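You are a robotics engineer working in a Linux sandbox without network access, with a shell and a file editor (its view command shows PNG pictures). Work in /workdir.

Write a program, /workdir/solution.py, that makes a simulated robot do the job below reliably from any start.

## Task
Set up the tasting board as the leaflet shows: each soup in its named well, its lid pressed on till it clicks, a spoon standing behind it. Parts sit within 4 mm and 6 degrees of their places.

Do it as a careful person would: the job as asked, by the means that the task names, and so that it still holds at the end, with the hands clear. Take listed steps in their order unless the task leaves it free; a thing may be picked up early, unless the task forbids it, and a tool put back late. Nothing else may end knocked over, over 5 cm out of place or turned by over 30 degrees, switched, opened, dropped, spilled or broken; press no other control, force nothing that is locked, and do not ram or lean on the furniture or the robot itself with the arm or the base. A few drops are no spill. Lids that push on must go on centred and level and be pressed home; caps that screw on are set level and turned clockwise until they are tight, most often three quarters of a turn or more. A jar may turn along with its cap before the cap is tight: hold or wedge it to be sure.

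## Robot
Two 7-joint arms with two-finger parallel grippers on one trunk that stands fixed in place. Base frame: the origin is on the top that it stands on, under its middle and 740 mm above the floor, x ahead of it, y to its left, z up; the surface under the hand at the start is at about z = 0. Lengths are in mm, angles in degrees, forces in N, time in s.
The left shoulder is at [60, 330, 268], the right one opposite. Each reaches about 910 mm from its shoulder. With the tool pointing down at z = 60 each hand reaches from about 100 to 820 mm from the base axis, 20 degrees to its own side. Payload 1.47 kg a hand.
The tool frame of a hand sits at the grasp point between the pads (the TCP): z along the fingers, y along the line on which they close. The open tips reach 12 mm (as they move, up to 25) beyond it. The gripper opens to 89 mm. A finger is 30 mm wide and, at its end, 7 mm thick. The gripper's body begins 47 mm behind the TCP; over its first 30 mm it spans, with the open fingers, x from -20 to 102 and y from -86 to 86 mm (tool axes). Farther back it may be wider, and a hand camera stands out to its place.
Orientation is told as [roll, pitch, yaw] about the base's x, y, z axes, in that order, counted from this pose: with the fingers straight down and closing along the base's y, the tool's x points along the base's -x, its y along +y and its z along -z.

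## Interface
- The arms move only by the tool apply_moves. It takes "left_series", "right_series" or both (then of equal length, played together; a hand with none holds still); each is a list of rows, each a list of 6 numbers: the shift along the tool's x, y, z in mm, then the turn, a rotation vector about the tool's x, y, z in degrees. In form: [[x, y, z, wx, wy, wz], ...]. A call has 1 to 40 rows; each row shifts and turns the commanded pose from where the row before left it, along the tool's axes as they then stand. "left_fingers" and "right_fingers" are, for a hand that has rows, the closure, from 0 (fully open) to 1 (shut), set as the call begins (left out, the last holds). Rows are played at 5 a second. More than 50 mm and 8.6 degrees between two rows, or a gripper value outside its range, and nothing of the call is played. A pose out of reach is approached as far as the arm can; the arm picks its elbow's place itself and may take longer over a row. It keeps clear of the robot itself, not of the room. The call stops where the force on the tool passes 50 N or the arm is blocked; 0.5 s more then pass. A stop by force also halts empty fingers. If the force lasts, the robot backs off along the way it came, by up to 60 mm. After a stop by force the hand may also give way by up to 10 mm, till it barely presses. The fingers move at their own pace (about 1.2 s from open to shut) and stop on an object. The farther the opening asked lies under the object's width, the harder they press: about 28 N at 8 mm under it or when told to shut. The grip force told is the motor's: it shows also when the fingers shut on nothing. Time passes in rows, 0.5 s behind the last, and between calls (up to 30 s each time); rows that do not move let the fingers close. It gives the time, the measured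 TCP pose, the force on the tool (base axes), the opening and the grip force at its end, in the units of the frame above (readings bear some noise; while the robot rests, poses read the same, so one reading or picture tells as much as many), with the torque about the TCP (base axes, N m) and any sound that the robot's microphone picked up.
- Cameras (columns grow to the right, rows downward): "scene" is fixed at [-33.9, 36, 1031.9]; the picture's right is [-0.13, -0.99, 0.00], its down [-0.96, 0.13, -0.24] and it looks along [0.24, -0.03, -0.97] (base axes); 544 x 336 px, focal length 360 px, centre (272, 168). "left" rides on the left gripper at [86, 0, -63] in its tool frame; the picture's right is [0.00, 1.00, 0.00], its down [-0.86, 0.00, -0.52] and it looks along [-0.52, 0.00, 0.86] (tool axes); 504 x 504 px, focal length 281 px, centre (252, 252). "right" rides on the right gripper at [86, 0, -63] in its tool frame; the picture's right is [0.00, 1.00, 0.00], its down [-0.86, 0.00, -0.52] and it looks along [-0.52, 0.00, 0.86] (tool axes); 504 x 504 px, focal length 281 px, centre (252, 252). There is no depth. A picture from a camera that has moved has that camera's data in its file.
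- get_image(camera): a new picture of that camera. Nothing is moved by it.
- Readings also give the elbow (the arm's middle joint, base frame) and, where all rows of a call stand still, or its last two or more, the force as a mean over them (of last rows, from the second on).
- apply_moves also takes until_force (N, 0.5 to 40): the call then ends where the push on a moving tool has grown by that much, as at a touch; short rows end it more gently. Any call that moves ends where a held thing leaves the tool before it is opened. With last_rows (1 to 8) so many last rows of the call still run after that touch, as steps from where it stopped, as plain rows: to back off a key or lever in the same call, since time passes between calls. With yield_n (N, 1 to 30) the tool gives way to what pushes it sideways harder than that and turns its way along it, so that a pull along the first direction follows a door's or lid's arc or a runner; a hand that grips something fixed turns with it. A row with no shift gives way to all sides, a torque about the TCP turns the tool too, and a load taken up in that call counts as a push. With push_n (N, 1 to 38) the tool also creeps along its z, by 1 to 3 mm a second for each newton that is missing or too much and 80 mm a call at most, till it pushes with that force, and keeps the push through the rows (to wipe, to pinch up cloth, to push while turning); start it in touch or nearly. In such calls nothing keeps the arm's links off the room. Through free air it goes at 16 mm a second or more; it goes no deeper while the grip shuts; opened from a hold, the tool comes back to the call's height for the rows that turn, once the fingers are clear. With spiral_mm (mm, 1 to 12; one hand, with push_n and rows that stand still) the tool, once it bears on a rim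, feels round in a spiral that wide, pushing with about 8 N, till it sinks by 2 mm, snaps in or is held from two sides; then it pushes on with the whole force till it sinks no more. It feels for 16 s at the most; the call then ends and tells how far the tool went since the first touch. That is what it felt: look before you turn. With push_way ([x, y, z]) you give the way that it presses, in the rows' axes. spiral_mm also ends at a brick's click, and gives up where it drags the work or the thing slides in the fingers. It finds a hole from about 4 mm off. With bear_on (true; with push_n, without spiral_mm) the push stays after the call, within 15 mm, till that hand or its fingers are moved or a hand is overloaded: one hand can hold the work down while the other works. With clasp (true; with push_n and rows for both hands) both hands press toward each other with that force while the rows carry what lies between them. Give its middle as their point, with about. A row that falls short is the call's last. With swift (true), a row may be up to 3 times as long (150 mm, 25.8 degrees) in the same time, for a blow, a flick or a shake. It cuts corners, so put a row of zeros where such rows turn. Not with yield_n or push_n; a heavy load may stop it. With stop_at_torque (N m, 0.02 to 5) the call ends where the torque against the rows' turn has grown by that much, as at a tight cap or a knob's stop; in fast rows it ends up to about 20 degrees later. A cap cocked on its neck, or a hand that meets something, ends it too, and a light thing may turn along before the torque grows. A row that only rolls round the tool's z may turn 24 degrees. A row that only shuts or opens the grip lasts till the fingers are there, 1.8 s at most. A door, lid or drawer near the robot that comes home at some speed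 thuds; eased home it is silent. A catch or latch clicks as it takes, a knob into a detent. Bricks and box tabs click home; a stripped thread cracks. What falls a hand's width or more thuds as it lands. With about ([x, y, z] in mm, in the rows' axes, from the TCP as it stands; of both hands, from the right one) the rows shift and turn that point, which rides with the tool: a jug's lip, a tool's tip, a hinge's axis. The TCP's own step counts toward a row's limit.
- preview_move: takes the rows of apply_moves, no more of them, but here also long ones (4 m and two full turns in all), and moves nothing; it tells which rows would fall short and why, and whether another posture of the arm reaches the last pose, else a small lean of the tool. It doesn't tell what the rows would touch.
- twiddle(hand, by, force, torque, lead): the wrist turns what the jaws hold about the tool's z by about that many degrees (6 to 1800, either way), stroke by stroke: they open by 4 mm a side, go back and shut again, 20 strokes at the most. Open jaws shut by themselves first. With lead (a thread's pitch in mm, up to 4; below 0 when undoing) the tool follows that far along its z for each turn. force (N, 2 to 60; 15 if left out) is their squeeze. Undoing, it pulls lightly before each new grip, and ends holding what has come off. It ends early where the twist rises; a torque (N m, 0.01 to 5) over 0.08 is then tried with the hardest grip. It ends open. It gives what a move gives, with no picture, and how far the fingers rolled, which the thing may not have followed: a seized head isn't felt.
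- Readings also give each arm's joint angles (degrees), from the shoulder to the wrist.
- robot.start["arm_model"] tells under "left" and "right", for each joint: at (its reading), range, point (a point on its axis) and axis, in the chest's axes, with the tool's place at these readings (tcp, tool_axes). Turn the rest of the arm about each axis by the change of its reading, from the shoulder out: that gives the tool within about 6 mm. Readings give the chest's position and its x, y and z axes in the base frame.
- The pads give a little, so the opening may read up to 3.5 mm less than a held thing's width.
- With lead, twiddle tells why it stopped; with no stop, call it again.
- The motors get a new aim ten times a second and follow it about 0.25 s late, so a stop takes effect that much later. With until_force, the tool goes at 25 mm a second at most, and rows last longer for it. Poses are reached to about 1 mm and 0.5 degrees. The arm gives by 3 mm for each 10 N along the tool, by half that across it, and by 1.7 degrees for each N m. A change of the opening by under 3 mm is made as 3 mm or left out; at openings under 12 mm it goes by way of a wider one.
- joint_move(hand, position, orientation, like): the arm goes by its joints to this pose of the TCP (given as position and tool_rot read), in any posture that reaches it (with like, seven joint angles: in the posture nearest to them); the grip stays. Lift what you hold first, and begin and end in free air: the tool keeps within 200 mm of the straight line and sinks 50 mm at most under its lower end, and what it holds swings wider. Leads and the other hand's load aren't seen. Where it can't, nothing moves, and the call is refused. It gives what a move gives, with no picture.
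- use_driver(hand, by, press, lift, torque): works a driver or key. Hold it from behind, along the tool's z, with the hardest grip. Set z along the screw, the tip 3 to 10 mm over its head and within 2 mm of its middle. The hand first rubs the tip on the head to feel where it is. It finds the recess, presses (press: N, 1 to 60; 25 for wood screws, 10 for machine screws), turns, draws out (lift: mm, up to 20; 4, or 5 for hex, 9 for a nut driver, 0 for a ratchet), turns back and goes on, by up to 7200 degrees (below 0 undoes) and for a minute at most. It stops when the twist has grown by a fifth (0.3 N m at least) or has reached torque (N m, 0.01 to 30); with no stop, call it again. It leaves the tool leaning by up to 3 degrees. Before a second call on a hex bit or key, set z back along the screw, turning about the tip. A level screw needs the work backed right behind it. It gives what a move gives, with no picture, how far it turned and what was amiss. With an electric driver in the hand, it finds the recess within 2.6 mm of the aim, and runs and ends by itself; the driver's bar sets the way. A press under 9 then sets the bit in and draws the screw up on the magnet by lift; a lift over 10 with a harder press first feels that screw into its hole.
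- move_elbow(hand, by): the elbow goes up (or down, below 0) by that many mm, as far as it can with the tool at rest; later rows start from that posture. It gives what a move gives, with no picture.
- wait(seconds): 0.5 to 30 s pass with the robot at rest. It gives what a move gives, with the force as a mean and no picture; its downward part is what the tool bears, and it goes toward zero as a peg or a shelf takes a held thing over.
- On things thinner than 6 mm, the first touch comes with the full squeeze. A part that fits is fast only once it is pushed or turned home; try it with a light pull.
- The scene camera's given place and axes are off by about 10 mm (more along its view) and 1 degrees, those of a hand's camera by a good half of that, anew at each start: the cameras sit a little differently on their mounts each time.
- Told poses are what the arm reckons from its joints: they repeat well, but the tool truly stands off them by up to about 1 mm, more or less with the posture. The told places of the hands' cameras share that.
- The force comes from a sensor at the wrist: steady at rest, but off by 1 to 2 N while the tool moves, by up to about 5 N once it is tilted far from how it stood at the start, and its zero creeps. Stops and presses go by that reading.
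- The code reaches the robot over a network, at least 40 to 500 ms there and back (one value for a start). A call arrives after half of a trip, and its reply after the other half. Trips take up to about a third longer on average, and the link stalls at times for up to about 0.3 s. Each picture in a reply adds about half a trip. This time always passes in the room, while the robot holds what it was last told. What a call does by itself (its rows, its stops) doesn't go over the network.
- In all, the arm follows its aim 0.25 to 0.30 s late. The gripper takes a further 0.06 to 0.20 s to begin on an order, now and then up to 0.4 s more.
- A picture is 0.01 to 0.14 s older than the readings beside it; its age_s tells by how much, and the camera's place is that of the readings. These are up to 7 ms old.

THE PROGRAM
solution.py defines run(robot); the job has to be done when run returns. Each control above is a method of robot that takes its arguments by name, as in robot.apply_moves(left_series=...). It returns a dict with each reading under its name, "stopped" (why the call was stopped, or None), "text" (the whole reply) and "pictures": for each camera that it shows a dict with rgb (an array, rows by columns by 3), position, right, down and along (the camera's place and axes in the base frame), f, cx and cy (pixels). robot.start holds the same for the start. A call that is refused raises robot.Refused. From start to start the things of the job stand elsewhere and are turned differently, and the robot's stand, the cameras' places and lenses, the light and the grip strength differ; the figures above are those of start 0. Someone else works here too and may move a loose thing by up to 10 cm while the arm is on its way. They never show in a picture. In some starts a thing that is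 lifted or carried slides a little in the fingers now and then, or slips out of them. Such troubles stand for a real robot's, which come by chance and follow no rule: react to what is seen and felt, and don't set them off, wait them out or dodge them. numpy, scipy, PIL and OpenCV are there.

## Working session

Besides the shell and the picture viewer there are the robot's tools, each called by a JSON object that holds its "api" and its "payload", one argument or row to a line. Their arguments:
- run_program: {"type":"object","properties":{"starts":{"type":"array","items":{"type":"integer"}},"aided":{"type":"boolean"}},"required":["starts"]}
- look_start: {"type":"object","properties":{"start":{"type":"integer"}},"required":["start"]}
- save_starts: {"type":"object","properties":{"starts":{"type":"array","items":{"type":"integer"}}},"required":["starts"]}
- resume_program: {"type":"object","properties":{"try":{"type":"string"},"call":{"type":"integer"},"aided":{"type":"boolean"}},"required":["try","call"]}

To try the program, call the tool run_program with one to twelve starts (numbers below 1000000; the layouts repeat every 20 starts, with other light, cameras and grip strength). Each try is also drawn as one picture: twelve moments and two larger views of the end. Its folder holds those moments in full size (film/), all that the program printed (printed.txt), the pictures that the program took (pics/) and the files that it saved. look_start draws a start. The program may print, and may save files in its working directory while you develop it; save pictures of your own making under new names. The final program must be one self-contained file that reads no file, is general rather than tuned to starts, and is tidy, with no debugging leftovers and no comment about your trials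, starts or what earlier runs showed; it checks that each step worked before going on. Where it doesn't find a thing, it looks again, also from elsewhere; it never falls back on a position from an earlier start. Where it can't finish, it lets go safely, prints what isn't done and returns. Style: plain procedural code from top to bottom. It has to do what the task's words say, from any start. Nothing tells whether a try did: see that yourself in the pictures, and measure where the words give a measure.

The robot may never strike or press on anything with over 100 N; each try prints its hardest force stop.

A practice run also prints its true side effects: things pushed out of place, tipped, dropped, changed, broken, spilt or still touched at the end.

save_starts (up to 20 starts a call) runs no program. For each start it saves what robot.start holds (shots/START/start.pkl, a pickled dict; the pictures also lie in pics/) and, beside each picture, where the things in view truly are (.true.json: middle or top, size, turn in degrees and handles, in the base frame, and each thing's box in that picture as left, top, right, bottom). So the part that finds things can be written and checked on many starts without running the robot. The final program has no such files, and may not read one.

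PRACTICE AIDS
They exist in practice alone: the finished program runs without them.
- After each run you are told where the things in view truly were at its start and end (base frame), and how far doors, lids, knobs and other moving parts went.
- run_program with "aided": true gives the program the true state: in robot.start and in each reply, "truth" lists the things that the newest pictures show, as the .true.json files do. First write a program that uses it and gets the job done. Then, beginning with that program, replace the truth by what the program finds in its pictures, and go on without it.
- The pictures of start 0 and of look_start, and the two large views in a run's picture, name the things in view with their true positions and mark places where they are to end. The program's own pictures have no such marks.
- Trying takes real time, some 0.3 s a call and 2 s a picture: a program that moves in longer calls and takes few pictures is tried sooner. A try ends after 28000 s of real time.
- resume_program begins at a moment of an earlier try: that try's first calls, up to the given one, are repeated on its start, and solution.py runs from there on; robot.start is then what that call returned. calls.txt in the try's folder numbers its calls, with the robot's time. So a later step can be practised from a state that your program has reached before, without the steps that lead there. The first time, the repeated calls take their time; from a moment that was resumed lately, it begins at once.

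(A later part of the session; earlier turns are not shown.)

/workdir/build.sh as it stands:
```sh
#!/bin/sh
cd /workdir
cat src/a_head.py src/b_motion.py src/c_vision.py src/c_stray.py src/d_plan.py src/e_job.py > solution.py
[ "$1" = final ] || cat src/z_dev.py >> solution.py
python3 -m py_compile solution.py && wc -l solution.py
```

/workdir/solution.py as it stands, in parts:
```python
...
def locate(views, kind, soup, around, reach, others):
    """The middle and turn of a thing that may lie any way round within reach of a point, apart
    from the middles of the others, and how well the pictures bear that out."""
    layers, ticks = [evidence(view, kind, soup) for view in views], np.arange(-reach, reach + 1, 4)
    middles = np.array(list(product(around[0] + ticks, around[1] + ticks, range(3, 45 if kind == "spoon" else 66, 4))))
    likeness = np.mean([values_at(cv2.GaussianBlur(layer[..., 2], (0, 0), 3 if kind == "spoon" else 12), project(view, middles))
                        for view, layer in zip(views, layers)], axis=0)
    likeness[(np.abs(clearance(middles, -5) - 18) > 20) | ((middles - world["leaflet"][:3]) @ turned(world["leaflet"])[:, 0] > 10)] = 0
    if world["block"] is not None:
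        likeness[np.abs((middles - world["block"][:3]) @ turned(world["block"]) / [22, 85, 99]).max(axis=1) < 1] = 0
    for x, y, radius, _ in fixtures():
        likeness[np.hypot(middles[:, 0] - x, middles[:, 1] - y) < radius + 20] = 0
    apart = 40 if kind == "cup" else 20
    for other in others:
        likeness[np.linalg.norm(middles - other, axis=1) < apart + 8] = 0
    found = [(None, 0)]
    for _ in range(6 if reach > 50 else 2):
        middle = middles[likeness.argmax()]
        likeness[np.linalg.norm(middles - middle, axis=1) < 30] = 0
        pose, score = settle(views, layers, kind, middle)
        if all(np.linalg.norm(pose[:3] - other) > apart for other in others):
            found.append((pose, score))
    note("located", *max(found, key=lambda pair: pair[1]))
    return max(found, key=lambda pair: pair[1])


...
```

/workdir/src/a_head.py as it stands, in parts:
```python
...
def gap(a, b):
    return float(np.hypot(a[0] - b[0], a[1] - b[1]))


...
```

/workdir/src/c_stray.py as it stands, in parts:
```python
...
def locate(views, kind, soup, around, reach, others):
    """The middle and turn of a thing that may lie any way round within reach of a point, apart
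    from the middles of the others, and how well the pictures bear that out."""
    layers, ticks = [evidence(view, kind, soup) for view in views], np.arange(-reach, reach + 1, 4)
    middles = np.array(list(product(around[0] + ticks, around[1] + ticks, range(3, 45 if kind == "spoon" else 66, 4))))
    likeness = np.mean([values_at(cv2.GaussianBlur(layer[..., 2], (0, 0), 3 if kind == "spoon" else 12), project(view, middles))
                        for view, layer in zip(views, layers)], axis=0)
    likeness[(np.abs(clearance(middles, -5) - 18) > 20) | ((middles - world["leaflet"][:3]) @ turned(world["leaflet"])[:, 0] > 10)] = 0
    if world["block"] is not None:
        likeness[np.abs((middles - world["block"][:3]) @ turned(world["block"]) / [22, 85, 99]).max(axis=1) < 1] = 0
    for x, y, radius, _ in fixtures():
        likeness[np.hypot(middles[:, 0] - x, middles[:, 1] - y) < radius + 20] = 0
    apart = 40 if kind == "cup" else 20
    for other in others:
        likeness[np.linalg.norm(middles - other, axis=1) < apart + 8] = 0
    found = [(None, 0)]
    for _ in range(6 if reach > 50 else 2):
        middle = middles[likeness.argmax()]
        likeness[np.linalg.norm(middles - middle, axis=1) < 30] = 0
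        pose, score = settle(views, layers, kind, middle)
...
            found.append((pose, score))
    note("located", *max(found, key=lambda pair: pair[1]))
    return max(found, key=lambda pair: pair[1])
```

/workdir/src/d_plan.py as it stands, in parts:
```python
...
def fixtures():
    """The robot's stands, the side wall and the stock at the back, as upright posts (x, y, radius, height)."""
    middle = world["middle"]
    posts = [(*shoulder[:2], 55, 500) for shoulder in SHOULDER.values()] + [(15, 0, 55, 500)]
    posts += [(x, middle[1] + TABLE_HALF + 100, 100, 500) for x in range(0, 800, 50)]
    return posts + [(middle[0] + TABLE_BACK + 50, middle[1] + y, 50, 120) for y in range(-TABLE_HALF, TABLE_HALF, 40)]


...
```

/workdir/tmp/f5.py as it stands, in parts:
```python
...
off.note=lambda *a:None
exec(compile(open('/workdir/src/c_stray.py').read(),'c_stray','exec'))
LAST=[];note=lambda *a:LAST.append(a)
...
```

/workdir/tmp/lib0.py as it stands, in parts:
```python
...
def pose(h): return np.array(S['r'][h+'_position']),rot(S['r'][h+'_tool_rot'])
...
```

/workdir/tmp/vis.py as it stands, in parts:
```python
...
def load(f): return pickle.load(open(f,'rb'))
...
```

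```bash
cd /workdir && cat src/e_job.py; cat src/z_dev.py
```

```text
# ---------------------------------------------------------------- getting to know the table

def read_labels(view):
    """Sets the camera's white from the label strip and reads which soup each well is for."""
    margins = [(x, y, 0.4) for x in (-56.7, -31.3) for y in range(-150, 151, 10)]
    paper = colour_at(view, placed(world["board"], margins))
    bars = [colour_at(view, placed(world["board"], [(-36.5, y + along, 0.4) for along in range(-30, 31, 5)])) for y in WELL_YS]
    if paper is not None:
        white[view["hand"]] = paper
        soups = [soup_of(view, bar, 0.7 * paper) for bar in bars if bar is not None]
        if len(set(soups)) == len(WELL_YS):
            world["soups"] = dict(zip(WELL_YS, soups))


def meet_board(robot, hand):
    """Finds the board from above, and learns from closer views how the hand's camera sits."""
    side = SIDE[hand]
    for x, y in ((370, 50), (340, -90), (340, 190), (280, 50)):
        pose = np.array([x, y, 310, 0, 0.0])
        pose[4] = side * max(0, 45 - winding(hand, pose))
        travel(robot, hand, pose, 310)
        wide = look(robot, hand)
        board = find_board(wide, pose, 260, "bare board")
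        if board is not None:
            break
    else:
        raise Stuck("the board is nowhere to be seen")
    if "board" not in world:
        world["middle"] = board[:2]
    matches = [(wide, match_edges(wide, "bare board", board, 2))]
    world["board"] = calibrate(hand, matches, board)
    for wound in (50, 130, 210, 90, 170, 250):
        yaw = bearing(hand, world["board"]) + side * wound
        pose = np.r_[on_board(-30, side * 20, 0)[:2] + 40 * turned([0, 0, 0, 0, yaw])[:2, 0], 140, 0, yaw]
        travel(robot, hand, pose, 140)
        view = look(robot, hand)
        board = find_board(view, world["board"], 30, "bare board")
        if board is not None:
            matches.append((view, match_edges(view, "bare board", board, 2)))
            world["board"] = calibrate(hand, matches, board)
        if len(matches) >= 4:
            for view, _ in matches[::-1]:
                read_labels(view)
            if "soups" in world:
                break
    else:
        raise Stuck("the board and its labels cannot be made out from close by")
    world.setdefault("leaflet", on_board(120, 0, 0))
    for pose, _ in search(wide, "leaflet", world["leaflet"], 90, np.arange(-16, 17, 2.0), 3, 6, least=0.9)[:1]:
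        world["leaflet"] = pose


def follow_board(view):
    """Notes where the board now is, if the view shows most of it, and at another place."""
    board = find_board(view, world["board"], 150)
    if board is not None:
        board, share = fit(view, "board", at_height(board, BOARD_TOP), (5, 5, 0, 0, 2))
        holes, seen = match_edges(view, "holes", board, 2)[::3]
        note("BOARD", board - world["board"], share, len(holes), seen)
        if share > 0.7 and len(holes) > 18 and (gap(board, world["board"]) > 4 or abs(board[4] - world["board"][4]) > 1.5):
            world["board"] = board


def survey(robot, hand, enough, least=1):
    """Looks over the hand's side of the table from one place after another, till enough is known."""
    side, (x, y) = SIDE[hand], world["middle"]
    spots = [(340, 60, 300, 150), (380, 200, 300, 90), (350, 340, 300, 140), (x + 40, 280, 280, 50),
             (x, 60, 280, 20), (290, -40, 250, 190), (290, 180, 220, 200), (330, 380, 220, 90)]
    for count, (ahead, aside, height, yaw) in enumerate(spots, 1):
        pose = np.array([ahead, y + side * aside, height, 0, side * yaw])
        if not within_reach(hand, pose):
            continue
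        travel(robot, hand, pose, 200, width=FULL_WIDTH)
        view = look(robot, hand)
        notice(view, pose, 380)
        if world["block"] is None and (hand == "right" or count > least):
            world["block"] = find_block(view, pose, 330)
        if count >= least and enough():
            return True
    return False


def spots_of(kind, y):
    """Where the things lie that could serve the well at y."""
    if kind == "cup":
        return [cup for soup, cup in world["cups"].items() if soup == world["soups"][y]]
    if kind == "lid":
        return [lid for lid in world["lids"] if over_board(lid)] or world["lids"]
    return [] if world["block"] is None else [in_block(place) for place in world["spoons"]]


def remember(kind, y, spot):
    if kind == "cup":
        world["cups"][world["soups"][y]] = spot
    elif kind == "lid":
        world["lids"].append(spot)


def forget(kind, spot):
    if kind == "cup":
        world["cups"] = {soup: cup for soup, cup in world["cups"].items() if gap(cup, spot) > 25}
    elif kind == "lid":
        world["lids"] = [lid for lid in world["lids"] if gap(lid, spot) > 25]
    else:
        world["spoons"] = [y for y in world["spoons"] if gap(in_block(y), spot) > 15]


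# ---------------------------------------------------------------- fetching

def sight(view, kind, spot, y):
    """The exact pose of the thing expected at the spot, or None if it isn't there."""
    if kind == "spoon":
        place = min(BLOCK_YS, key=lambda place: gap(in_block(place), spot))
        block, share = fit(view, "block", world["block"], (4, 4, 2, 0, 2), (9, 5, 3, 2))
        world["block"] = at_height(block, BLOCK_TOP) if share > 0.6 else find_block(view, spot, 200)
        return raised(in_block(place), block[2] - BLOCK_TOP) if share > 0.6 else None
    pose, share = best_fit(view, kind, spot, NEARBY, (3, 3, 1.5, 0, 0))
    there = share > 0.55 and (kind == "lid" or soup_in(view, pose) == world["soups"][y])
    if not there:
        forget(kind, spot)
    notice(view, spot, 240)
    return pose if there else None


def holds(hand, kind):
    return KINDS[kind]["shut"] + 2 < readings[hand + "_gripper_width"] < KINDS[kind]["width"] + 4


def fetch(robot, kind, y):
    """Picks up a thing for the well at y. Returns the hand, its pose for setting the thing
    down and the thing's marked point in tool axes, or None if it has to be tried again."""
    size = KINDS[kind]
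    hand, spot, pick, put = choose_grip(robot, kind, spots_of(kind, y), target_of(kind, y))
    if travel(robot, hand, raised(pick, 55), 150, width=size["open"]):
        world["missed"].append(pick)
        return None
    for height in (55, 35):
        if height < 55:
            move(robot, hand, [raised(pick, height)], 10)
        view = look(robot, hand)
        seen = sight(view, kind, spot, y)
        if seen is None:
            return None
        spot, pick = seen, grip_poses(kind, seen, pick[3], [pick[4] + (seen[4] - spot[4]) * (kind == "spoon")])[0]
    lower(robot, hand, pick, 4)
    grip, axes = measured(hand)
    if grip[2] < pick[2] + 4:
        set_fingers(robot, hand, size["shut"])
    if not holds(hand, kind):
        world["missed"].append(pick)
        if kind == "spoon" and not spoon_in(view, at_height(spot, BLOCK_TOP)):
            forget(kind, spot)
        set_fingers(robot, hand, size["open"])
        rise(robot, hand, pick[2] + 55)
        return None
    forget(kind, spot)
    return hand, put, (spot[:3] - grip[:3]) @ axes * [1, 0, 1]


# ---------------------------------------------------------------- carrying

def pose_for(point, held, put):
    """The hand's pose, turned as put, that brings the held thing's marked point to a point."""
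    return np.r_[point[:3] - tool_axes(put) @ held, put[3:]]


def carry(robot, hand, kind, held, end):
    """Takes the held thing to the end pose; tells whether it is still in the hand."""
    for _ in range(3):
        here = aim[hand][0]
        if gap(here, end) < 25:
            way = [at_height(here, end[2]), end]
        else:
            ways = (way for way in low_ways(hand, kind, held, end)[:8] if can_follow(robot, hand, np.vstack([way[:-1:3], end])))
            way = next(ways, way_between(here, end, 150))
        if not (move(robot, hand, way[:1], 12) or move(robot, hand, way[1:] if len(way) > 1 else way)) or not holds(hand, kind):
            break
    return holds(hand, kind)


def see_held(view, kind, held, put):
    """Where the held cup or lid now sits in the fingers, and the hand's pose that levels it.
    What it covers in the picture is masked."""
    size, (pose, axes) = KINDS[kind], measured(view["hand"])
    expected = np.r_[pose[:3] + axes @ held, pose[3] - put[3], pose[4]]
    slides = [(0, 0, -down) for down in (0, 4, 8, 12)]
    thing, share = best_fit(view, "held " + kind, expected, slides, (3, 2, 3, 5, 0), (7, 4, 3, 2))
    note("held", kind, (thing[:3] - expected[:3]) @ axes, thing[3], share)
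    if share < 0.5:
        thing = expected
    foot = 19 if kind == "cup" else size["radius"] + 1
    hide(view, placed(thing, np.array(circle(size["radius"] + 1, 24, 1) + circle(foot, 24, 1, z=-size["depth"]))[:, :3]))
    return (thing[:3] - pose[:3]) @ axes, np.r_[put[:3], pose[3] - thing[3] if abs(thing[3]) > 2 else put[3], put[4]]


def put_aside(robot, hand, poses, costs):
    """Sets what the hand holds down on the table, in the best of these poses that it gets to."""
    width = readings[hand + "_gripper_width"]
    for _ in range(3):
        down = roomiest(robot, hand, poses, costs, width + 20)
        if down is None or not move(robot, hand, way_between(aim[hand][0], at_height(down, 90), 120), 30):
            break
        world["missed"].append(down)
        if readings[hand + "_gripper_width"] < width - 3:
            break
    if readings[hand + "_gripper_width"] > width - 3:
        lower(robot, hand, at_height(aim[hand][0], poses[0, 2]), 3)
    set_fingers(robot, hand, max(width + 22, 30))


def deliver(robot, hand, kind, y, put, held):
    """Carries the held thing to its place and sets it there; tells whether it sits as it should."""
    mark, height = {"cup": ("well", BOARD_TOP), "lid": ("cup", KINDS["cup"]["to"]), "spoon": ("hole", BOARD_TOP)}[kind]
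    for _ in range(4):
        if not carry(robot, hand, kind, held, pose_for(raised(target_of(kind, y), 38), held, put)):
            return False
        view = look(robot, hand)
        if kind != "spoon":
            held, put = see_held(view, kind, held, put)
        place, share = best_fit(view, mark, at_height(target_of(kind, y), height), NEARBY, (3, 3, 1.5 * (kind != "spoon"), 0, 0))
        note("mark", place - at_height(target_of(kind, y), height), share)
        if share < 0.45:
            rise(robot, hand, 220, 20)
            before = world["board"]
            follow_board(look(robot, hand))
            put[4] += world["board"][4] - before[4]
        elif kind == "spoon":
            return set_spoon(robot, hand, y, put, held, place)
        else:
            place = raised(place, KINDS[kind]["to"] - height)
            seat = pose_for(place, held, put)
            move(robot, hand, [raised(seat, 22)], 10)
            lower(robot, hand, raised(seat, -6), 3)
            note("seat", measured(hand)[0] - seat)
            if measured(hand)[0][2] < seat[2] + 4:
                return leave_cup(robot, hand, y, place) if kind == "cup" else press_lid(robot, hand, place)
    put_aside(robot, hand, *free_places(hand, put[3]))
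    return False


# ---------------------------------------------------------------- setting down

def leave_cup(robot, hand, y, rim):
    """Lets go of the cup; tells whether the right soup stands in the well."""
    set_fingers(robot, hand, 64)
    rise(robot, hand, rim[2] + 60)
    view = look(robot, hand)
    cup, share = best_fit(view, "cup", rim, NEARBY, (3, 3, 3, 0, 0))
    note("cup", cup - rim, share)
    return share > 0.55 and gap(cup, rim) < 3 and cup[2] < rim[2] + 5 and soup_in(view, cup) == world["soups"][y]


def press_lid(robot, hand, flange):
    """Lets go of the lid, sees that it is centred, and presses on its flange till it clicks."""
    told = len(replies)
    set_fingers(robot, hand, 44)
    rise(robot, hand, flange[2] + 60)
    lid, share = best_fit(look(robot, hand), "lid", flange, NEARBY, (3, 3, 3, 0, 0))
    note("lid", lid - flange, share)
    if share < 0.55 or gap(lid, flange) > 2.5 or lid[2] > flange[2] + 3.5:
        return False
    upright = np.r_[0, aim[hand][0][4]]
    if abs(aim[hand][0][3]) > 1:
        move(robot, hand, [np.r_[raised(lid, 60)[:3], upright]], 20)
        lid = best_fit(look(robot, hand), "lid", lid, NEARBY, (3, 3, 3, 0, 0))[0]
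    over = np.r_[lid[:3], upright]
    move(robot, hand, [raised(over, 42)], 10)
    lower(robot, hand, raised(over, 18), 4)
    note("touch", measured(hand)[0] - over)
    touch = aim[hand][0]
    for force in (12, 20, 27, 33, 38):
        move(robot, hand, [touch], rest=5, push_n=force)
        if clicked(told):
            break
    rise(robot, hand, touch[2] + 30, 15)
    aim[hand] = measured(hand)
    return clicked(told)


def clicked(since):
    sounds = [line for text in replies[since:] for line in text.splitlines() if line.startswith("heard")]
    return any("snap" in sound or "click" in sound for sound in sounds)


def set_spoon(robot, hand, y, put, held, hole):
    """Rests the spoon's end on the board beside the hole, where the picture shows exactly how far
    apart the two are, and then lowers it in."""
    beside = placed(hole, [-9, 0, 0])
    for _ in range(4):
        rest = pose_for(beside, held, put)
        move(robot, hand, [raised(rest, 22)], 10)
        if not lower(robot, hand, raised(rest, -8), 2.5, 2) or not holds(hand, "spoon"):
            break
        view, (touch, axes) = look(robot, hand), measured(hand)
        tip = np.r_[(touch[:3] + axes @ held)[:2], BOARD_TOP + TIP_ROUNDING[2], 0, touch[4]]
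        tip, tip_share = best_fit(view, "tip", tip, NEARBY, (4, 3, 0, 0, 0))
        tip = placed(tip, -TIP_ROUNDING)
        hole, share = best_fit(view, "hole", hole, NEARBY, (3, 3, 0, 0, 0))
        note("tip", (tip[:3] - touch[:3]) @ axes - held, tip_share, "hole", hole[:2] - tip[:2], share)
        if tip_share > 0.5:
            held = (tip[:3] - touch[:3]) @ axes
        entry = pose_for(hole, held, put)
        move(robot, hand, [raised(aim[hand][0], 4), raised(entry, 4)], 4)
        lower(robot, hand, raised(entry, 1.5), 2.5)
        lower(robot, hand, raised(entry, -18), 2.5, 2)
        note("seat", measured(hand)[0] - entry)
        if measured(hand)[0][2] < entry[2] - 6:
            release_spoon(robot, hand)
            rise(robot, hand, entry[2] + 42)
            return spoon_in(look(robot, hand), hole)
        rise(robot, hand, entry[2] + 22)
    if holds(hand, "spoon"):
        put_aside(robot, hand, *free_places(hand, put[3]))
    return False


def release_spoon(robot, hand):
    """Opens in two steps, so that the pads don't flick the spoon."""
    move(robot, hand, [aim[hand][0]], width=9, rest=5)
    set_fingers(robot, hand, 26)


def straighten(robot, kind, y):
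    """A spoon can lean or stand turned in its hole. The hand turns it by its bowl, and tips it back
    upright with fingers that close round the bowl without gripping. One that is gone is set anew."""
    top = raised(target_of(kind, y), BOWL_MIDDLE + 10)
< truncated lines 327-337 >
... = seen
        upright = np.hypot(*lean) < (3.6 if count < 5 else 4.5)
        note("stance", lean, twist, _tilt(y))
        if upright and abs(twist) < 4:
            return
        if upright or abs((twist + 90) % 180 - 90) > 20:
            swing = -np.clip(twist, -95, 95)
            grip = best_turn(hole + [0, 0, 0, 0, twist], (90, 270), 36, [hand], swing)[1]
            travel(robot, hand, raised(grip, 46), 150, width=36)
            lower(robot, hand, grip, 3)
            set_fingers(robot, hand, 0)
            move(robot, hand, [aim[hand][0] + [0, 0, 0, 0, swing]], rest=2)
            release_spoon(robot, hand)
        else:
            axis = 1 - axis if min(abs(lean)) > 2 else np.argmax(abs(lean))
            turn, wide, narrow = (best_turn(top, (0, 180), 46, [hand])[1], 46, 21) if axis else (across, 36, 7)
            around = np.r_[hole[:2] - 0.27 * lean[axis] * turned(hole)[:2, axis], turn[2:]]
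            travel(robot, hand, raised(around, 36), 150, width=wide)
            lower(robot, hand, around, 3)
            set_fingers(robot, hand, narrow + 8)
            move(robot, hand, [aim[hand][0]], width=narrow, rest=5)
            set_fingers(robot, hand, wide)
        rise(robot, hand, 150)
    raise Stuck("it may still lean or stand turned")


def best_turn(spot, turns, width, hands=("right", "left"), swing=0):
    """A hand, and its pose at the spot with one of these turns from the spot's yaw, that has most
    room and can swing on by that much."""
    choices = []
    for hand, pitch in product(hands, (0, 8, 16)):
        poses = np.array([[*spot[:3], pitch, spot[4] + turn + full] for turn in turns for full in range(-720, 721, 360)])
        poses = poses[within_reach(hand, poses) & within_reach(hand, raised(poses, 55) + [0, 0, 0, 0, swing])]
        if len(poses):
            costs = tightness(poses, width, spot) + pitch + 20 * hands.index(hand) + 0.01 * np.abs(poses[:, 4] - aim[hand][0][4])
            choices.append((costs.min(), hand, poses[costs.argmin()]))
    if not choices:
        raise Stuck("no hand gets there")
    return min(choices, key=lambda choice: choice[0])[1:]


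# ---------------------------------------------------------------- when a thing has gone astray

def views_round(robot, hand, spot, height):
    """Pictures of a spot from all round it."""
    views, middle = [], world["middle"]
    over = np.array([np.clip(spot[0], 230, middle[0] + 70), np.clip(spot[1] - middle[1], -400, 400) + middle[1], height, 0, 0])
    for turn in (55, 140, 225, 305)[::1 if winding(hand, aim[hand][0]) < 180 else -1]:
        over[4] = bearing(hand, over) + SIDE[hand] * turn
        if within_reach(hand, over) and not travel(robot, hand, over.copy(), height, width=FULL_WIDTH):
            views.append(look(robot, hand))
    return views


def hunt(robot, kind, y, first):
    """Looks for the thing that has gone astray, from the first place outward. Notes it if it stands
    upright; else gives its pose."""
    known = [target_of(kind, well) for well in WELL_YS if (kind, well) in world["done"]]
    known += list(world["cups"].values()) if kind == "cup" else spots_of(kind, y)
    others = [placed(pose, [0, 0, SHAPES[kind][0]]) for pose in known]
    places = [np.array([x, world["middle"][1] + aside]) for x in (220, world["middle"][0] + 60) for aside in range(-400, 401, 200)]
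    best, best_score = None, 0.35
    for place in [first] + sorted(places, key=lambda place: gap(place, first)):
        hands = [hand for hand in SIDE if 200 < gap(place, SHOULDER[hand]) < 620] or list(SIDE)
        hand = min(hands, key=lambda hand: gap(place, aim[hand][0]))
        views = views_round(robot, hand, place, 180)
        middle, score = locate(views, kind, world["soups"][y], place, 140, others) if len(views) > 1 else (None, 0)
        if score > 0.35:
            closer = views_round(robot, hand, middle, 135)
            middle, score = locate(closer if len(closer) > 1 else views, kind, world["soups"][y], middle, 24, others)
        if score > best_score:
            best, best_score = middle, score
        if best_score > 0.5:
            break
        if kind == "cup":
            for view in views:
                notice(view, place, 200)
            if spots_of(kind, y):
                return None
    if best is None:
        raise Stuck(f"the {kind} that went astray cannot be found")
    thing = np.r_[placed(best, [0, 0, -SHAPES[kind][0]]), best[3:]]
    note("TRUE", _true(kind, best))
    if kind == "spoon" or thing[3] > 14:
        return thing
    remember(kind, y, thing * [1, 1, 1, 0, 0])
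    return None


def lift_fallen(robot, kind, y, thing):
    """Picks up a fallen thing with a leaning hand, and turns the hand to right it. A cup or lid is
    then stood on the table. A spoon is kept as in fetch; if it lay where the hand couldn't lean
    enough, it is laid down again where there is room."""
    width, target = 2 * KINDS[kind]["radius"], target_of(kind, y)
    for hand, pick, upright, direct in fallen_grips(kind, thing, target)[:60]:
        park(robot, OTHER[hand])
        if can_follow(robot, hand, way_between(aim[hand][0], raised(pick, 70), 150) + [pick]):
            break
    else:
        raise Stuck(f"no hand can get at the fallen {kind}")
    note("fallen grip", hand, pick, upright)
    travel(robot, hand, raised(pick, 70), 150, width=width + 16)
    move(robot, hand, [raised(pick, 30)], 10)
    if lower(robot, hand, raised(pick, -2), 3, 2):
        rise(robot, hand, aim[hand][0][2] + 0.8)
    gripped = aim[hand][0][2] < pick[2] + 8 and abs(set_fingers(robot, hand, width - 9) - width + 1) < 4.5
    grip, axes = measured(hand)
    if not gripped:
        world["missed"].append(pick)
        set_fingers(robot, hand, width + 16)
        return hand, None, None
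    away = placed(thing, [0, 0, SHAPES[kind][0]])[:2] - np.array([on_board(0, well, 0)[:2] for well in WELL_YS])
    away = min(away, key=np.linalg.norm)
    move(robot, hand, [aim[hand][0] + np.r_[12 * away / np.linalg.norm(away), 20, 0, 0]], 5)
    rise(robot, hand, pick[2] + 60, 15)
    if direct:
        held, turns = (thing[:3] - grip[:3]) @ axes * [1, 0, 1], np.arange(-360, 361, 10)
        puts = np.array([pose_for(target, held, [0, 0, 0, upright, target[4] + turn]) for turn in turns])
        put = roomiest(robot, hand, puts, np.abs((turns + 90) % 180 - 90), 26, target)
        if put is not None:
            move(robot, hand, [np.r_[aim[hand][0][:2], 140, upright, pick[4]]], 20)
            return hand, put, held
    if kind == "spoon":
        poses, costs = free_places(hand, upright - 90 * np.sign(upright))
        taker, takes = nearer_hand(target), poses * [1, 1, 0, 0, 1] + [0, 0, 22, 70, 180 * (upright > 0)]
        takes[:, 4] -= SIDE[taker] * 360 * (winding(taker, takes) // 360)
        unfit = ~within_reach(taker, takes) | (np.linalg.norm(poses[:, :2] - pick[:2], axis=1) < 40)
        put_aside(robot, hand, poses, costs + 2 * tightness(takes, 22) + 0.2 * np.abs(winding(taker, takes) - 180) + 500 * unfit)
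    else:
        put_aside(robot, hand, *free_places(hand, np.clip(upright, -30, 70)))
    return hand, None, None


# ---------------------------------------------------------------- the job

def serve(robot, kind, y):
    """Brings one thing to its place at the well at y, trying again where a step fails."""
    fallen = None
    for _ in range(10):
        if readings["t"] > PATIENCE:
            raise Stuck("there was no time left for it")
        for hand in ("left", "right") if kind == "cup" else ("right", "left"):
            if fallen is None and not spots_of(kind, y) and (kind != "spoon" or world["block"] is None):
                survey(robot, hand, lambda: spots_of(kind, y))
        if fallen is None and not spots_of(kind, y):
            fallen = hunt(robot, kind, y, target_of(kind, y))
        if fallen is not None and kind == "spoon" and fallen[3] < 25 and gap(fallen, target_of(kind, y)) < 12:
            return
        fetched = fetch(robot, kind, y) if fallen is None else lift_fallen(robot, kind, y, fallen)
        if fetched is None:
            continue
        hand, put, held = fetched
        if put is not None and deliver(robot, hand, kind, y, put, held):
            return
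        last = aim[hand][0]
        set_fingers(robot, hand, max(readings[hand + "_gripper_width"], KINDS[kind]["open"]))
        rise(robot, hand, 180)
        fallen = hunt(robot, kind, y, last)
    raise Stuck(f"the {kind} would not go into its place")


def let_go(robot):
    """Sets down whatever a hand still holds, and takes both hands clear."""
    for hand in SIDE:
        if readings[hand + "_gripper_force"] > 8 and readings[hand + "_gripper_width"] > 2:
            put_aside(robot, hand, *free_places(hand, aim[hand][0][3]))
        park(robot, hand)


def attempt(robot, step, kind, y):
    """Takes a step for the well at y; tells whether it worked, and else notes why not."""
    try:
        step(robot, kind, y)
    except (Stuck, robot.Refused) as why:
        note("STUCK", why)
        world["faults"][kind, y] = str(why)
        let_go(robot)
        return False
    world["faults"].pop((kind, y), None)
    return True


def run(robot):
    readings.update(robot.start)
    world.update(middle=np.array([370.0, 0]), cups={}, lids=[], block=None, spoons=list(BLOCK_YS), done=[], missed=[], faults={})
    for hand in SIDE:
        aim[hand], mount[hand], white[hand] = measured(hand), np.zeros(6), np.full(3, 220.0)
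    try:
        meet_board(robot, "right")
        survey(robot, "right", lambda: len(world["lids"]) >= 4 and world["block"] is not None, least=2)
        meet_board(robot, "left")
        survey(robot, "left", lambda: len(world["cups"]) >= 4, least=2)
    except (Stuck, robot.Refused) as why:
        print("Nothing is done:", why)
        return let_go(robot)
    for kind, _, y in product(KINDS, range(2), WELL_YS):
        if (kind, y) not in world["done"] and ("cup", y) not in world["faults"].keys() - {(kind, y)}:
            if attempt(robot, serve, kind, y):
                world["done"].append((kind, y))
    for y in WELL_YS:
        if ("spoon", y) in world["done"]:
            attempt(robot, straighten, "spoon", y)
    let_go(robot)
    for kind, y in product(KINDS, WELL_YS):
        if (kind, y) in world["faults"] or (kind, y) not in world["done"]:
            print(f"Not done: the {kind} for the {world['soups'][y]} well:", world["faults"].get((kind, y), "its cup is missing"))


# ---- development wrapper
import pickle, time, traceback
np.set_printoptions(precision=1, suppress=True, linewidth=200)
LOG = open('log.txt', 'w')
DEV = {'n': 0, 'pic': 0, 'el': -999, 'truth': []}
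def note(*a):
    print('   #', *[round(float(x), 2) if isinstance(x, (float, np.floating)) else x for x in a], file=LOG, flush=True)
def _near(r, h):
    p = readings[h + '_position']
    T = [t for t in r.get('truth') or [] if gap(t['centre'], p) < 30 and 'board' not in t['name'] and 'block' not in t['name']]
    return ' | '.join(f"{t['name'].split()[0] if 'soup' in t['name'] else t['name'].split()[1]} d{(np.array(t['centre']) - p).round(1).tolist()} z{t['foot_top_z']} yaw{t['yaw']} tilt{t['tilt']}" for t in T)
def _tilt(y):
    return ['T%d Y%d' % (t['tilt'], t['yaw'] + 90) + str((np.array(t['centre'][:2]) - [b['centre'][:2] for b in DEV['truth'] if b['name'] == 'tasting board'][0] - [50, y]).tolist()) for t in DEV['truth'] if t['name'] == 'tasting spoon' and gap(t['centre'], target_of('spoon', y)) < 20]
def _true(kind, p):
    T = [t for t in DEV['truth'] if {'cup': 'soup', 'lid': 'lid', 'spoon': 'tasting spoon'}[kind] in t['name']]
    return [(np.array(t['centre']) - p[:3], t['tilt']) for t in sorted(T, key=lambda t: gap(t['centre'], p))[:1]]
def _load(robot):
    import json
    cfg = min(json.load(open('/workdir/tmp/resume.json')), key=lambda c: abs(c['t'] - robot.start['t']))
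    DEV['cfg'] = cfg; note(cfg, robot.start['t'])
    d = pickle.load(open(cfg['pkl'], 'rb')); world.update(d['world']); world.setdefault('faults', {}); mount.update(d['mount']); white.update(d['white'])
    readings.update(pickle.load(open('/workdir/shots/0/start.pkl', 'rb'))); readings.update(robot.start)
    for hand in SIDE: aim[hand] = measured(hand)
class Proxy:
    def __init__(s, robot): s.r = robot; s.start = robot.start; s.Refused = robot.Refused
    def __getattr__(s, name):
        def call(**k):
            if DEV['n'] > 900: raise SystemError('too many calls')
            r = getattr(s.r, name)(**k); DEV['n'] += 1
            h = k.get('hand') or k.get('camera') or ('left' if 'left_series' in k else 'right')
            if name == 'get_image':
                DEV['pic'] += 1; DEV['truth'] = r.get('truth') or []
                pickle.dump({'pic': r['pictures'][h], 'r': {a: b for a, b in readings.items() if a not in ('pictures', 'arm_model', 'truth')}, 'truth': r.get('truth'), 'mount': dict(mount), 'white': dict(white), 'world': world, 'tag': DEV.get('tag')}, open(f"{h[0]}{DEV['n']:03d}.pkl", 'wb'))
                print(DEV['n'], h[0], 'PIC', _near(r, h), file=LOG, flush=True)
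            elif name == 'preview_move':
                if 'fall short' in r['text']: print(DEV['n'], h[0], 'PREVIEW', r['text'][:150], file=LOG, flush=True)
            elif h + '_position' in r:
                DEV['el'] = max(DEV['el'], r['left_elbow'][1] - world['middle'][1])
                extra = [l[:170] for l in r['text'].split('\n') if not l.startswith(('left_', 'right_', 'chest', 't:', 'left joints', 'right joints', 'stops so', 'head'))]
                extra = ['TOUCH' if 'as much as was asked' in l else l for l in extra]
                print(DEV['n'], h[0], name[:5], {a: (round(b, 2) if isinstance(b, float) else b) for a, b in k.items() if 'series' not in a and a not in ('hand', 'position', 'orientation', 'like')} or '', r[h + '_position'], r[h + '_tool_rot'], 'F', r[h + '_ft_force'], 'w', r[h + '_gripper_width'], 'q', [round(a) for a in r[h + '_joint angles']], 't', r['t'], extra or '', file=LOG, flush=True)
            return r
        return call
def _trace(name, tag=False):
    f = globals()[name]
    def g(*a, **k):
        args = [x for x in a if isinstance(x, (str, int))]
        if tag: DEV['tag'] = (name, *args); print('==', name, *args, file=LOG, flush=True)
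        t0 = time.process_time(); r = f(*a, **k)
        if not tag: note(name, *args, '->', r, 'cpu', time.process_time() - t0)
        return r
    globals()[name] = g
for _n in ('serve', 'survey', 'meet_board', 'leave_cup', 'press_lid', 'set_spoon', 'fetch', 'deliver', 'straighten', 'put_aside', 'hunt', 'lift_fallen'): _trace(_n, True)
for _n in ('choose_grip', 'sight'): _trace(_n)
_run = run
def run(robot):
    try: _run(Proxy(robot))
    except Exception: traceback.print_exc(file=LOG); print(traceback.format_exc()[-400:])
    note('mount', mount, 'elbow-by', DEV['el'], world)
    print('elbow', round(DEV['el']), 'done', len(world['done']), world['faults'])
```

```bash
cd /workdir && python3 - <<'E'
import sys
sys.path.insert(0,'tmp'); from ed import *
sub('c_stray.py','''        if all(np.linalg.norm(pose[:3] - other) > apart for other in others):
''','''        free = all(gap(pose, post) > post[2] + 15 for post in fixtures())
        if free and all(np.linalg.norm(pose[:3] - other) > apart for other in others):
''')
E
cat tmp/f5.py; cat tmp/x3.py; cat tmp/x4.py; ls runs | tail -20; sed -n '/^def straighten/,/^def best_turn/p' src/e_job.py
```

```text
from off import *
import off,sys,re
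off.note=lambda *a:None
exec(compile(open('/workdir/src/c_stray.py').read(),'c_stray','exec'))
LAST=[];note=lambda *a:LAST.append(a)
CEN={'cup':-21.7,'lid':1.6,'spoon':45.5};NAME={'cup':'soup','lid':'lid','spoon':'tasting spoon'}
def groups(run,kind):
    g=[]
    for f in sorted(glob.glob(run+'/*.pkl'),key=lambda f:int(f.split('/')[-1][1:-4])):
        d=pickle.load(open(f,'rb'));h='left' if f.split('/')[-1][0]=='l' else 'right';p=np.array(d['r'][h+'_position'])
        ok=d['tag'] and d['tag'][:2]==('hunt',kind)
        if g and (not ok or np.abs(p-g[0][1]).max()>6): 
            if len(g)>1: yield g
            g=[]
        if ok: g.append((f,p,d['tag'][2]))
    if len(g)>1: yield g
if __name__=='__main__':
  kind=sys.argv[1]
  for run in sys.argv[3:]:
    run='/workdir/runs/'+run;n=0
    for g in groups(run,kind):
        views=[lv(f) for f,_,_ in g];y=g[0][2];soup=world['soups'][y];here=g[0][1]
        T={tuple(t['centre']):t for v in views for t in v['truth'] if NAME[kind] in t['name'] and (kind!='cup' or soup in t['name'])}
        B=[t for v in views for t in v['truth'] if t['name']=='tasting board']
        if B: world['board'][:2]=B[0]['centre'][:2]
        known=[target_of(kind,w) for w in WELL_YS if (kind,w) in world['done']]+(list(world['cups'].values()) if kind=='cup' else world['lids'] if kind=='lid' else [])
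        others=[placed(p,[0,0,SHAPES[kind][0]]) for p in known]
        locate(views,kind,soup,here,140,others);pose,sc=LAST[-1][1:]
        T=[t for t in T.values() if gap(t['centre'],here)<150 and all(gap(t['centre'],o)>10 for o in others)]
        msg=''
        if pose is not None and T:
            t=min(T,key=lambda t:gap(t['centre'],pose));msg='err %s tilt %d/%d'%((placed(pose,[0,0,CEN[kind]-SHAPES[kind][0]])-t['centre']).round().astype(int).tolist(),pose[3],t['tilt'])
        print(g[0][0][14:],len(g),soup,here.round(),'%.2f'%sc,msg or 'absent');n+=1
        if n>=int(sys.argv[2]): break


# ---- experiment: let go once per thing on the way, then let the program recover
_carry = carry
def carry(robot, hand, kind, held, end):
    if DEV.get('drop'):
        DEV['drop'] = False
        way = low_ways(hand, kind, held, end)[0]
        near = np.flatnonzero(over_board(way, 25))[0]
        cut = DEV['rng'].integers(max(near - 2, 2), len(way) - 1)
        move(robot, hand, way[:1], 12); move(robot, hand, way[1:cut])
        move(robot, hand, way[cut:cut + 4], width=KINDS[kind]['width'] + 6)
        set_fingers(robot, hand, KINDS[kind]['shut'])
        note('LET GO')
        return holds(hand, kind)
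    return _carry(robot, hand, kind, held, end)
def _exp(robot):
    _load(robot); cfg = DEV['cfg']
    DEV['rng'] = np.random.default_rng(cfg['seed'])
    kind = cfg['kind']
    for y in WELL_YS[:cfg.get('n', 4)]:
        DEV['drop'] = True
        try:
            serve(robot, kind, y); world['done'].append((kind, y))
        except Stuck as why: note('STUCK', why); print('STUCK', why)
    if kind == 'spoon':
        for y in WELL_YS:
            if ('spoon', y) in world['done']: note('STRAIGHT', y, attempt(robot, straighten, 'spoon', y))
_run = _exp


def _exp(robot):
    _load(robot)
    world['done'] = list(product(KINDS, WELL_YS))
    for y in WELL_YS: note('STRAIGHT', y, attempt(robot, straighten, 'spoon', y))
_run = _exp
018_start6
019_start17
020_start15
021_start0
022_start10
023_start15
024_start10
025_start10
026_start15
027_start15
028_start15
029_start15
030_start1
030_start2
030_start4
030_start5
030_start7
030_start8
031_start15
032_start0
def straighten(robot, kind, y):
    """A spoon can lean or stand turned in its hole. The hand turns it by its bowl, and tips it back
    upright with fingers that close round the bowl without gripping. One that is gone is set anew."""
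    top = raised(target_of(kind, y), BOWL_MIDDLE + 10)
    hand, across = best_turn(top, (90, 270), 36)
    axis = 0
    for count in range(14):
        travel(robot, hand, np.r_[placed(across, [80, 0, 0])[:2], 150, 0, across[4]], 150, width=36)
        seen = stance_of(look(robot, hand), y)
        if seen is None:
            world["done"].remove((kind, y))
            serve(robot, kind, y)
            world["done"].append((kind, y))
            continue
        hole, lean, twist = seen
        upright = np.hypot(*lean) < (3.6 if count < 5 else 4.5)
        note("stance", lean, twist, _tilt(y))
        if upright and abs(twist) < 4:
            return
        if upright or abs((twist + 90) % 180 - 90) > 20:
            swing = -np.clip(twist, -95, 95)
            grip = best_turn(hole + [0, 0, 0, 0, twist], (90, 270), 36, [hand], swing)[1]
            travel(robot, hand, raised(grip, 46), 150, width=36)
            lower(robot, hand, grip, 3)
            set_fingers(robot, hand, 0)
            move(robot, hand, [aim[hand][0] + [0, 0, 0, 0, swing]], rest=2)
            release_spoon(robot, hand)
        else:
            axis = 1 - axis if min(abs(lean)) > 2 else np.argmax(abs(lean))
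            turn, wide, narrow = (best_turn(top, (0, 180), 46, [hand])[1], 46, 21) if axis else (across, 36, 7)
            around = np.r_[hole[:2] - 0.27 * lean[axis] * turned(hole)[:2, axis], turn[2:]]
            travel(robot, hand, raised(around, 36), 150, width=wide)
            lower(robot, hand, around, 3)
            set_fingers(robot, hand, narrow + 8)
            move(robot, hand, [aim[hand][0]], width=narrow, rest=5)
            set_fingers(robot, hand, wide)
        rise(robot, hand, 150)
    raise Stuck("it may still lean or stand turned")


def best_turn(spot, turns, width, hands=("right", "left"), swing=0):
```

```bash
cd /workdir && grep -n "free = all" src/c_stray.py; ./build.sh && cd tmp && timeout 500 python3 f5.py cup 6 032_start0; cat off.py | head -30
```

```text
97:        free = all(gap(pose, post) > post[2] + 15 for post in fixtures())
1499 solution.py
032_start0/l016.pkl 4 tomato [317. 112. 180.] 0.85 err [0, 0, 0] tilt 43/45
032_start0/l024.pkl 4 tomato [316. 104. 135.] 0.84 err [0, 0, 1] tilt 44/45
032_start0/l046.pkl 4 tomato [381. 287. 180.] 0.97 err [0, 1, 0] tilt 1/0
032_start0/l056.pkl 4 tomato [383. 293. 135.] 0.87 err [0, 1, 2] tilt 1/0
032_start0/l096.pkl 4 split pea [317.  33. 180.] 0.82 err [1, 1, 0] tilt 52/52
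032_start0/l104.pkl 4 split pea [326.  32. 135.] 0.81 err [0, 0, 0] tilt 52/52
import pickle,glob,time,numpy as np,cv2
np.set_printoptions(precision=2,suppress=True,linewidth=170)
for f in ('a_head','b_motion','c_vision','d_plan'): exec(compile(open(f'/workdir/src/{f}.py').read(),f,'exec'))
for _h in SIDE: mount[_h]=np.zeros(6);white[_h]=np.ones(3)*220
def lv(f):
    d=pickle.load(open(f,'rb'));h='left' if f.split('/')[-1][0]=='l' else 'right'
    readings.update(d['r']);mount.update(d.get('mount',{}));white.update(d.get('white',{}));world.update(d.get('world',{}));v=make_view(h,d['pic']);v['truth']=d.get('truth');return v
def truth(run):
    T={}
    for f in glob.glob(run+'/*.pkl'):
        for t in pickle.load(open(f,'rb'))['truth'] or []: T[(t['name'],tuple(t['centre']))]=t
    return list(T.values())
RUNS=[r for r in sorted(glob.glob('/workdir/runs/009_*')) if not r.endswith('25')]+['/workdir/runs/008_start15']
def draw(v,items,f=None):
    im=v['rgb'].copy();im[v['free']==0]=im[v['free']==0]*.6+[60,0,60];im=np.ascontiguousarray(im.astype(np.uint8)[...,::-1])
    for name,pose in items:
        for p in project(v,placed(pose,OUTLINES[name][1][:,:3])): cv2.circle(im,(int(round(p[0])),int(round(p[1]))),1,(0,255,255),-1)
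    return im[::-1,::-1]
def sheet(ims,cols,f='/workdir/tmp/a.png',sc=1):
    ims=[cv2.resize(i,None,fx=sc,fy=sc,interpolation=cv2.INTER_AREA) for i in ims]
    while len(ims)%cols: ims.append(ims[0]*0)
    cv2.imwrite(f,np.vstack([np.hstack(ims[r:r+cols]) for r in range(0,len(ims),cols)]))
def bake(v):
    v['told place'],v['told axes']=camera(v);v['white']=white[v['hand']].copy()
    for h in SIDE: mount[h]=np.zeros(6)
    return v
```

```bash
cd /workdir/tmp && timeout 550 python3 f5.py cup 30 032_start0 | tail -n +7
```

```text
032_start0/l128.pkl 4 split pea [380. 286. 180.] 1.00 err [0, 1, 0] tilt 1/0
032_start0/l136.pkl 4 split pea [381. 296. 135.] 0.92 err [0, 0, 2] tilt 1/0
032_start0/l178.pkl 4 corn [254. -53. 181.] 0.81 err [-3, 3, -1] tilt 8/0
032_start0/l186.pkl 4 corn [229. -40. 136.] 0.82 err [-1, 1, 1] tilt 3/0
032_start0/l226.pkl 4 black bean [ 317. -128.  179.] 0.59 err [4, 4, 3] tilt 64/55
032_start0/l234.pkl 4 black bean [ 316. -131.  135.] 0.50 err [5, 3, 4] tilt 65/55
032_start0/l258.pkl 4 black bean [383. 328. 181.] 0.39 err [-6, -1, 0] tilt 11/0
032_start0/l266.pkl 4 black bean [373. 387. 181.] 0.40 err [-5, -1, -1] tilt 9/0
032_start0/l274.pkl 4 black bean [373. 186. 182.] 0.36 absent
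032_start0/l282.pkl 4 black bean [230. 388. 180.] 0.00 absent
032_start0/l290.pkl 4 black bean [230. 352. 136.] 0.16 absent
```

```bash
cd /workdir/tmp && cat h2.py; python3 h2.py 2 032_start0/l258 032_start0/l260 032_start0/l226 032_start0/l234 2>&1 | tail -3; ls ../runs/032_start0 | grep -E "l2[2-7]"
```

```text
from off import *
import sys
ims=[]
for f in sys.argv[2:]:
    v=lv('/workdir/runs/'+f+'.pkl');ims.append(np.ascontiguousarray(v['rgb'].astype(np.uint8)[::-1,::-1,::-1]))
sheet(ims,int(sys.argv[1]))
l226.pkl
l228.pkl
l230.pkl
l232.pkl
l234.pkl
l236.pkl
l238.pkl
l240.pkl
l258.pkl
l260.pkl
l262.pkl
l264.pkl
l266.pkl
l268.pkl
l270.pkl
l272.pkl
l274.pkl
l276.pkl
l278.pkl
```

View /workdir/tmp/a.png

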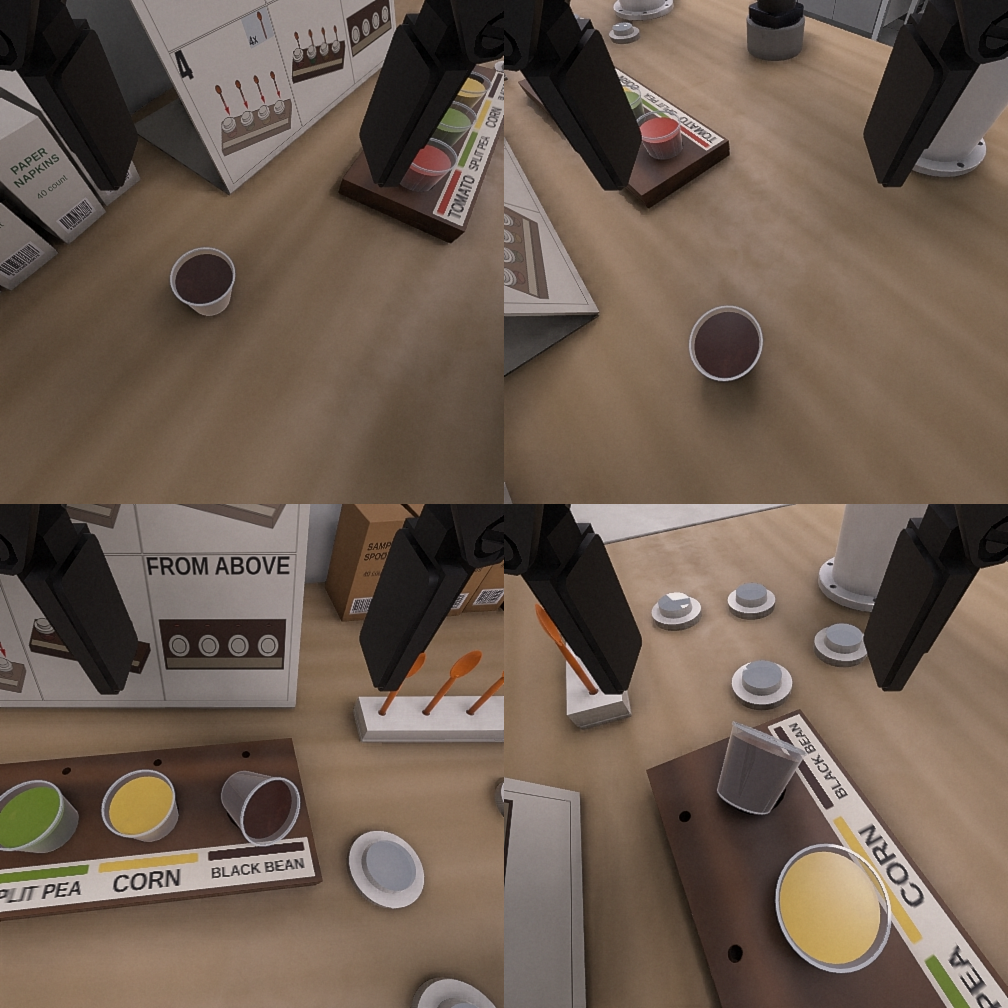

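```bash
cd /workdir && ./build.sh && cat tmp/x3.py >> solution.py && cat tmp/resume.json | python3 -c "import json,sys; [print(c) for c in json.load(sys.stdin)]"
```

```text
1499 solution.py
{'pkl': '/workdir/runs/016_start6/r107.pkl', 't': 192.2, 'kind': 'lid', 'seed': 2}
{'pkl': '/workdir/runs/016_start17/r104.pkl', 't': 147.5, 'kind': 'lid', 'seed': 3}
{'pkl': '/workdir/runs/016_start15/l034.pkl', 't': 59.1, 'kind': 'cup', 'seed': 4}
{'pkl': '/workdir/runs/016_start0/l031.pkl', 't': 49.4, 'kind': 'cup', 'seed': 5}
{'pkl': '/workdir/runs/016_start10/r210.pkl', 't': 328.5, 'kind': 'spoon', 'seed': 6}
{'pkl': '/workdir/runs/016_start15/r207.pkl', 't': 307.7, 'kind': 'spoon', 'seed': 7}
{'pkl': '/workdir/runs/016_start10/r109.pkl', 't': 171.2, 'kind': 'lid', 'seed': 1}
{'pkl': '/workdir/runs/027_start15/r303.pkl', 't': 812.0, 'kind': 'spoon'}
```

{"api": "resume_program", "payload": {
  "try": "016_start0",
  "call": 28,
  "aided": true
}}

```text
start 0: the program ran to its end; ended at 675 s after 320 calls; force stops 0; side effects: none; picture: runs/033_start0/film.png
truly, at the start (base frame, mm): tomato soup sample middle [446.0, 288.0, 23.0], turned 51.0 degrees; split pea soup sample middle [230.0, 331.0, 23.0], turned 7.0 degrees; corn soup sample middle [131.0, 73.0, 23.0], turned -131.0 degrees; black bean soup sample middle [147.0, 239.0, 23.0], turned 91.0 degrees; tasting spoon middle [403.0, -268.0, 52.0], turned -96.0 degrees; tasting spoon middle [398.0, -312.0, 52.0], turned -96.0 degrees; tasting spoon middle [394.0, -356.0, 52.0], turned -96.0 degrees; tasting spoon middle [389.0, -399.0, 52.0], turned -96.0 degrees; dome lid middle [164.0, -241.0, 9.0], turned 83.0 degrees; dome lid middle [213.0, -355.0, 9.0], turned 88.0 degrees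; dome lid middle [263.0, -228.0, 9.0], turned 61.0 degrees; dome lid middle [299.0, -376.0, 9.0], turned 91.0 degrees; leaflet middle [553.0, 10.0, 133.0], turned -96.0 degrees; spoon block middle [396.0, -334.0, 11.0], turned -96.0 degrees; tasting board middle [319.0, -8.0, 12.0], turned -90.0 degrees; spoon carton middle [633.0, -308.0, 58.0], turned -88.0 degrees
truly, at the end (base frame, mm): tomato soup sample middle [318.0, 112.0, 32.0], turned 71.0 degrees; split pea soup sample middle [318.0, 32.0, 32.0], turned 86.0 degrees; corn soup sample middle [318.0, -48.0, 32.0], turned 160.0 degrees; black bean soup sample middle [318.0, -128.0, 32.0], turned 94.0 degrees; tasting spoon middle [403.0, -268.0, 52.0], turned -96.0 degrees; tasting spoon middle [398.0, -312.0, 52.0], turned -96.0 degrees; tasting spoon middle [394.0, -356.0, 52.0], turned -96.0 degrees; tasting spoon middle [389.0, -399.0, 52.0], turned -96.0 degrees; dome lid middle [164.0, -241.0, 9.0], turned 83.0 degrees; dome lid middle [213.0, -355.0, 9.0], turned 88.0 degrees; dome lid middle [263.0, -228.0, 9.0], turned 61.0 degrees; dome lid middle [299.0, -376.0, 9.0], turned 91.0 degrees; tasting board middle [319.0, -8.0, 12.0], turned -90.0 degrees; spoon block middle [396.0, -334.0, 11.0], turned -96.0 degrees; leaflet middle [553.0, 10.0, 133.0], turned -96.0 degrees; spoon carton middle [633.0, -308.0, 58.0], turned -88.0 degrees
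elbow 432 done 4 {}
```

{"api": "resume_program", "payload": {
  "try": "016_start10",
  "call": 104,
  "aided": true
}}

```text
start 10: the program ran to its end; ended at 761 s after 320 calls; force stops 0; side effects: none; picture: runs/034_start10/film.png
truly, at the start (base frame, mm): tomato soup sample middle [162.0, 59.0, 23.0], turned -99.0 degrees; split pea soup sample middle [366.0, 377.0, 23.0], turned 85.0 degrees; corn soup sample middle [130.0, 207.0, 23.0], turned -89.0 degrees; black bean soup sample middle [223.0, 299.0, 23.0], turned -40.0 degrees; tasting spoon middle [492.0, -234.0, 52.0], turned -80.0 degrees; tasting spoon middle [499.0, -277.0, 52.0], turned -80.0 degrees; tasting spoon middle [506.0, -321.0, 52.0], turned -80.0 degrees; tasting spoon middle [514.0, -364.0, 52.0], turned -80.0 degrees; dome lid middle [238.0, -239.0, 9.0], turned 112.0 degrees; dome lid middle [169.0, -329.0, 9.0], turned 103.0 degrees; dome lid middle [392.0, -260.0, 9.0], turned 77.0 degrees; dome lid middle [303.0, -373.0, 9.0], turned 58.0 degrees; leaflet middle [600.0, 21.0, 133.0], turned -88.0 degrees; tasting board middle [369.0, -8.0, 12.0], turned -90.0 degrees; napkin carton middle [683.0, 292.0, 58.0], turned -92.0 degrees; spoon block middle [503.0, -299.0, 11.0], turned -80.0 degrees
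truly, at the end (base frame, mm): tomato soup sample middle [368.0, 113.0, 32.0], turned -99.0 degrees; split pea soup sample middle [368.0, 32.0, 32.0], turned 83.0 degrees; corn soup sample middle [368.0, -47.0, 32.0], turned -82.0 degrees; black bean soup sample middle [368.0, -127.0, 32.0], turned -55.0 degrees; tasting spoon middle [492.0, -234.0, 52.0], turned -80.0 degrees; tasting spoon middle [499.0, -277.0, 52.0], turned -80.0 degrees; tasting spoon middle [506.0, -321.0, 52.0], turned -80.0 degrees; tasting spoon middle [514.0, -364.0, 52.0], turned -80.0 degrees; dome lid middle [368.0, 32.0, 57.0], turned -150.0 degrees; dome lid middle [368.0, -127.0, 57.0], turned 121.0 degrees; dome lid middle [368.0, 113.0, 57.0], turned 79.0 degrees; dome lid middle [368.0, -47.0, 57.0], turned 152.0 degrees; tasting board middle [369.0, -8.0, 12.0], turned -90.0 degrees; spoon block middle [503.0, -299.0, 11.0], turned -80.0 degrees; leaflet middle [600.0, 21.0, 133.0], turned -88.0 degrees; spoon carton middle [683.0, -308.0, 58.0], turned -88.0 degrees
elbow 355 done 8 {}
```

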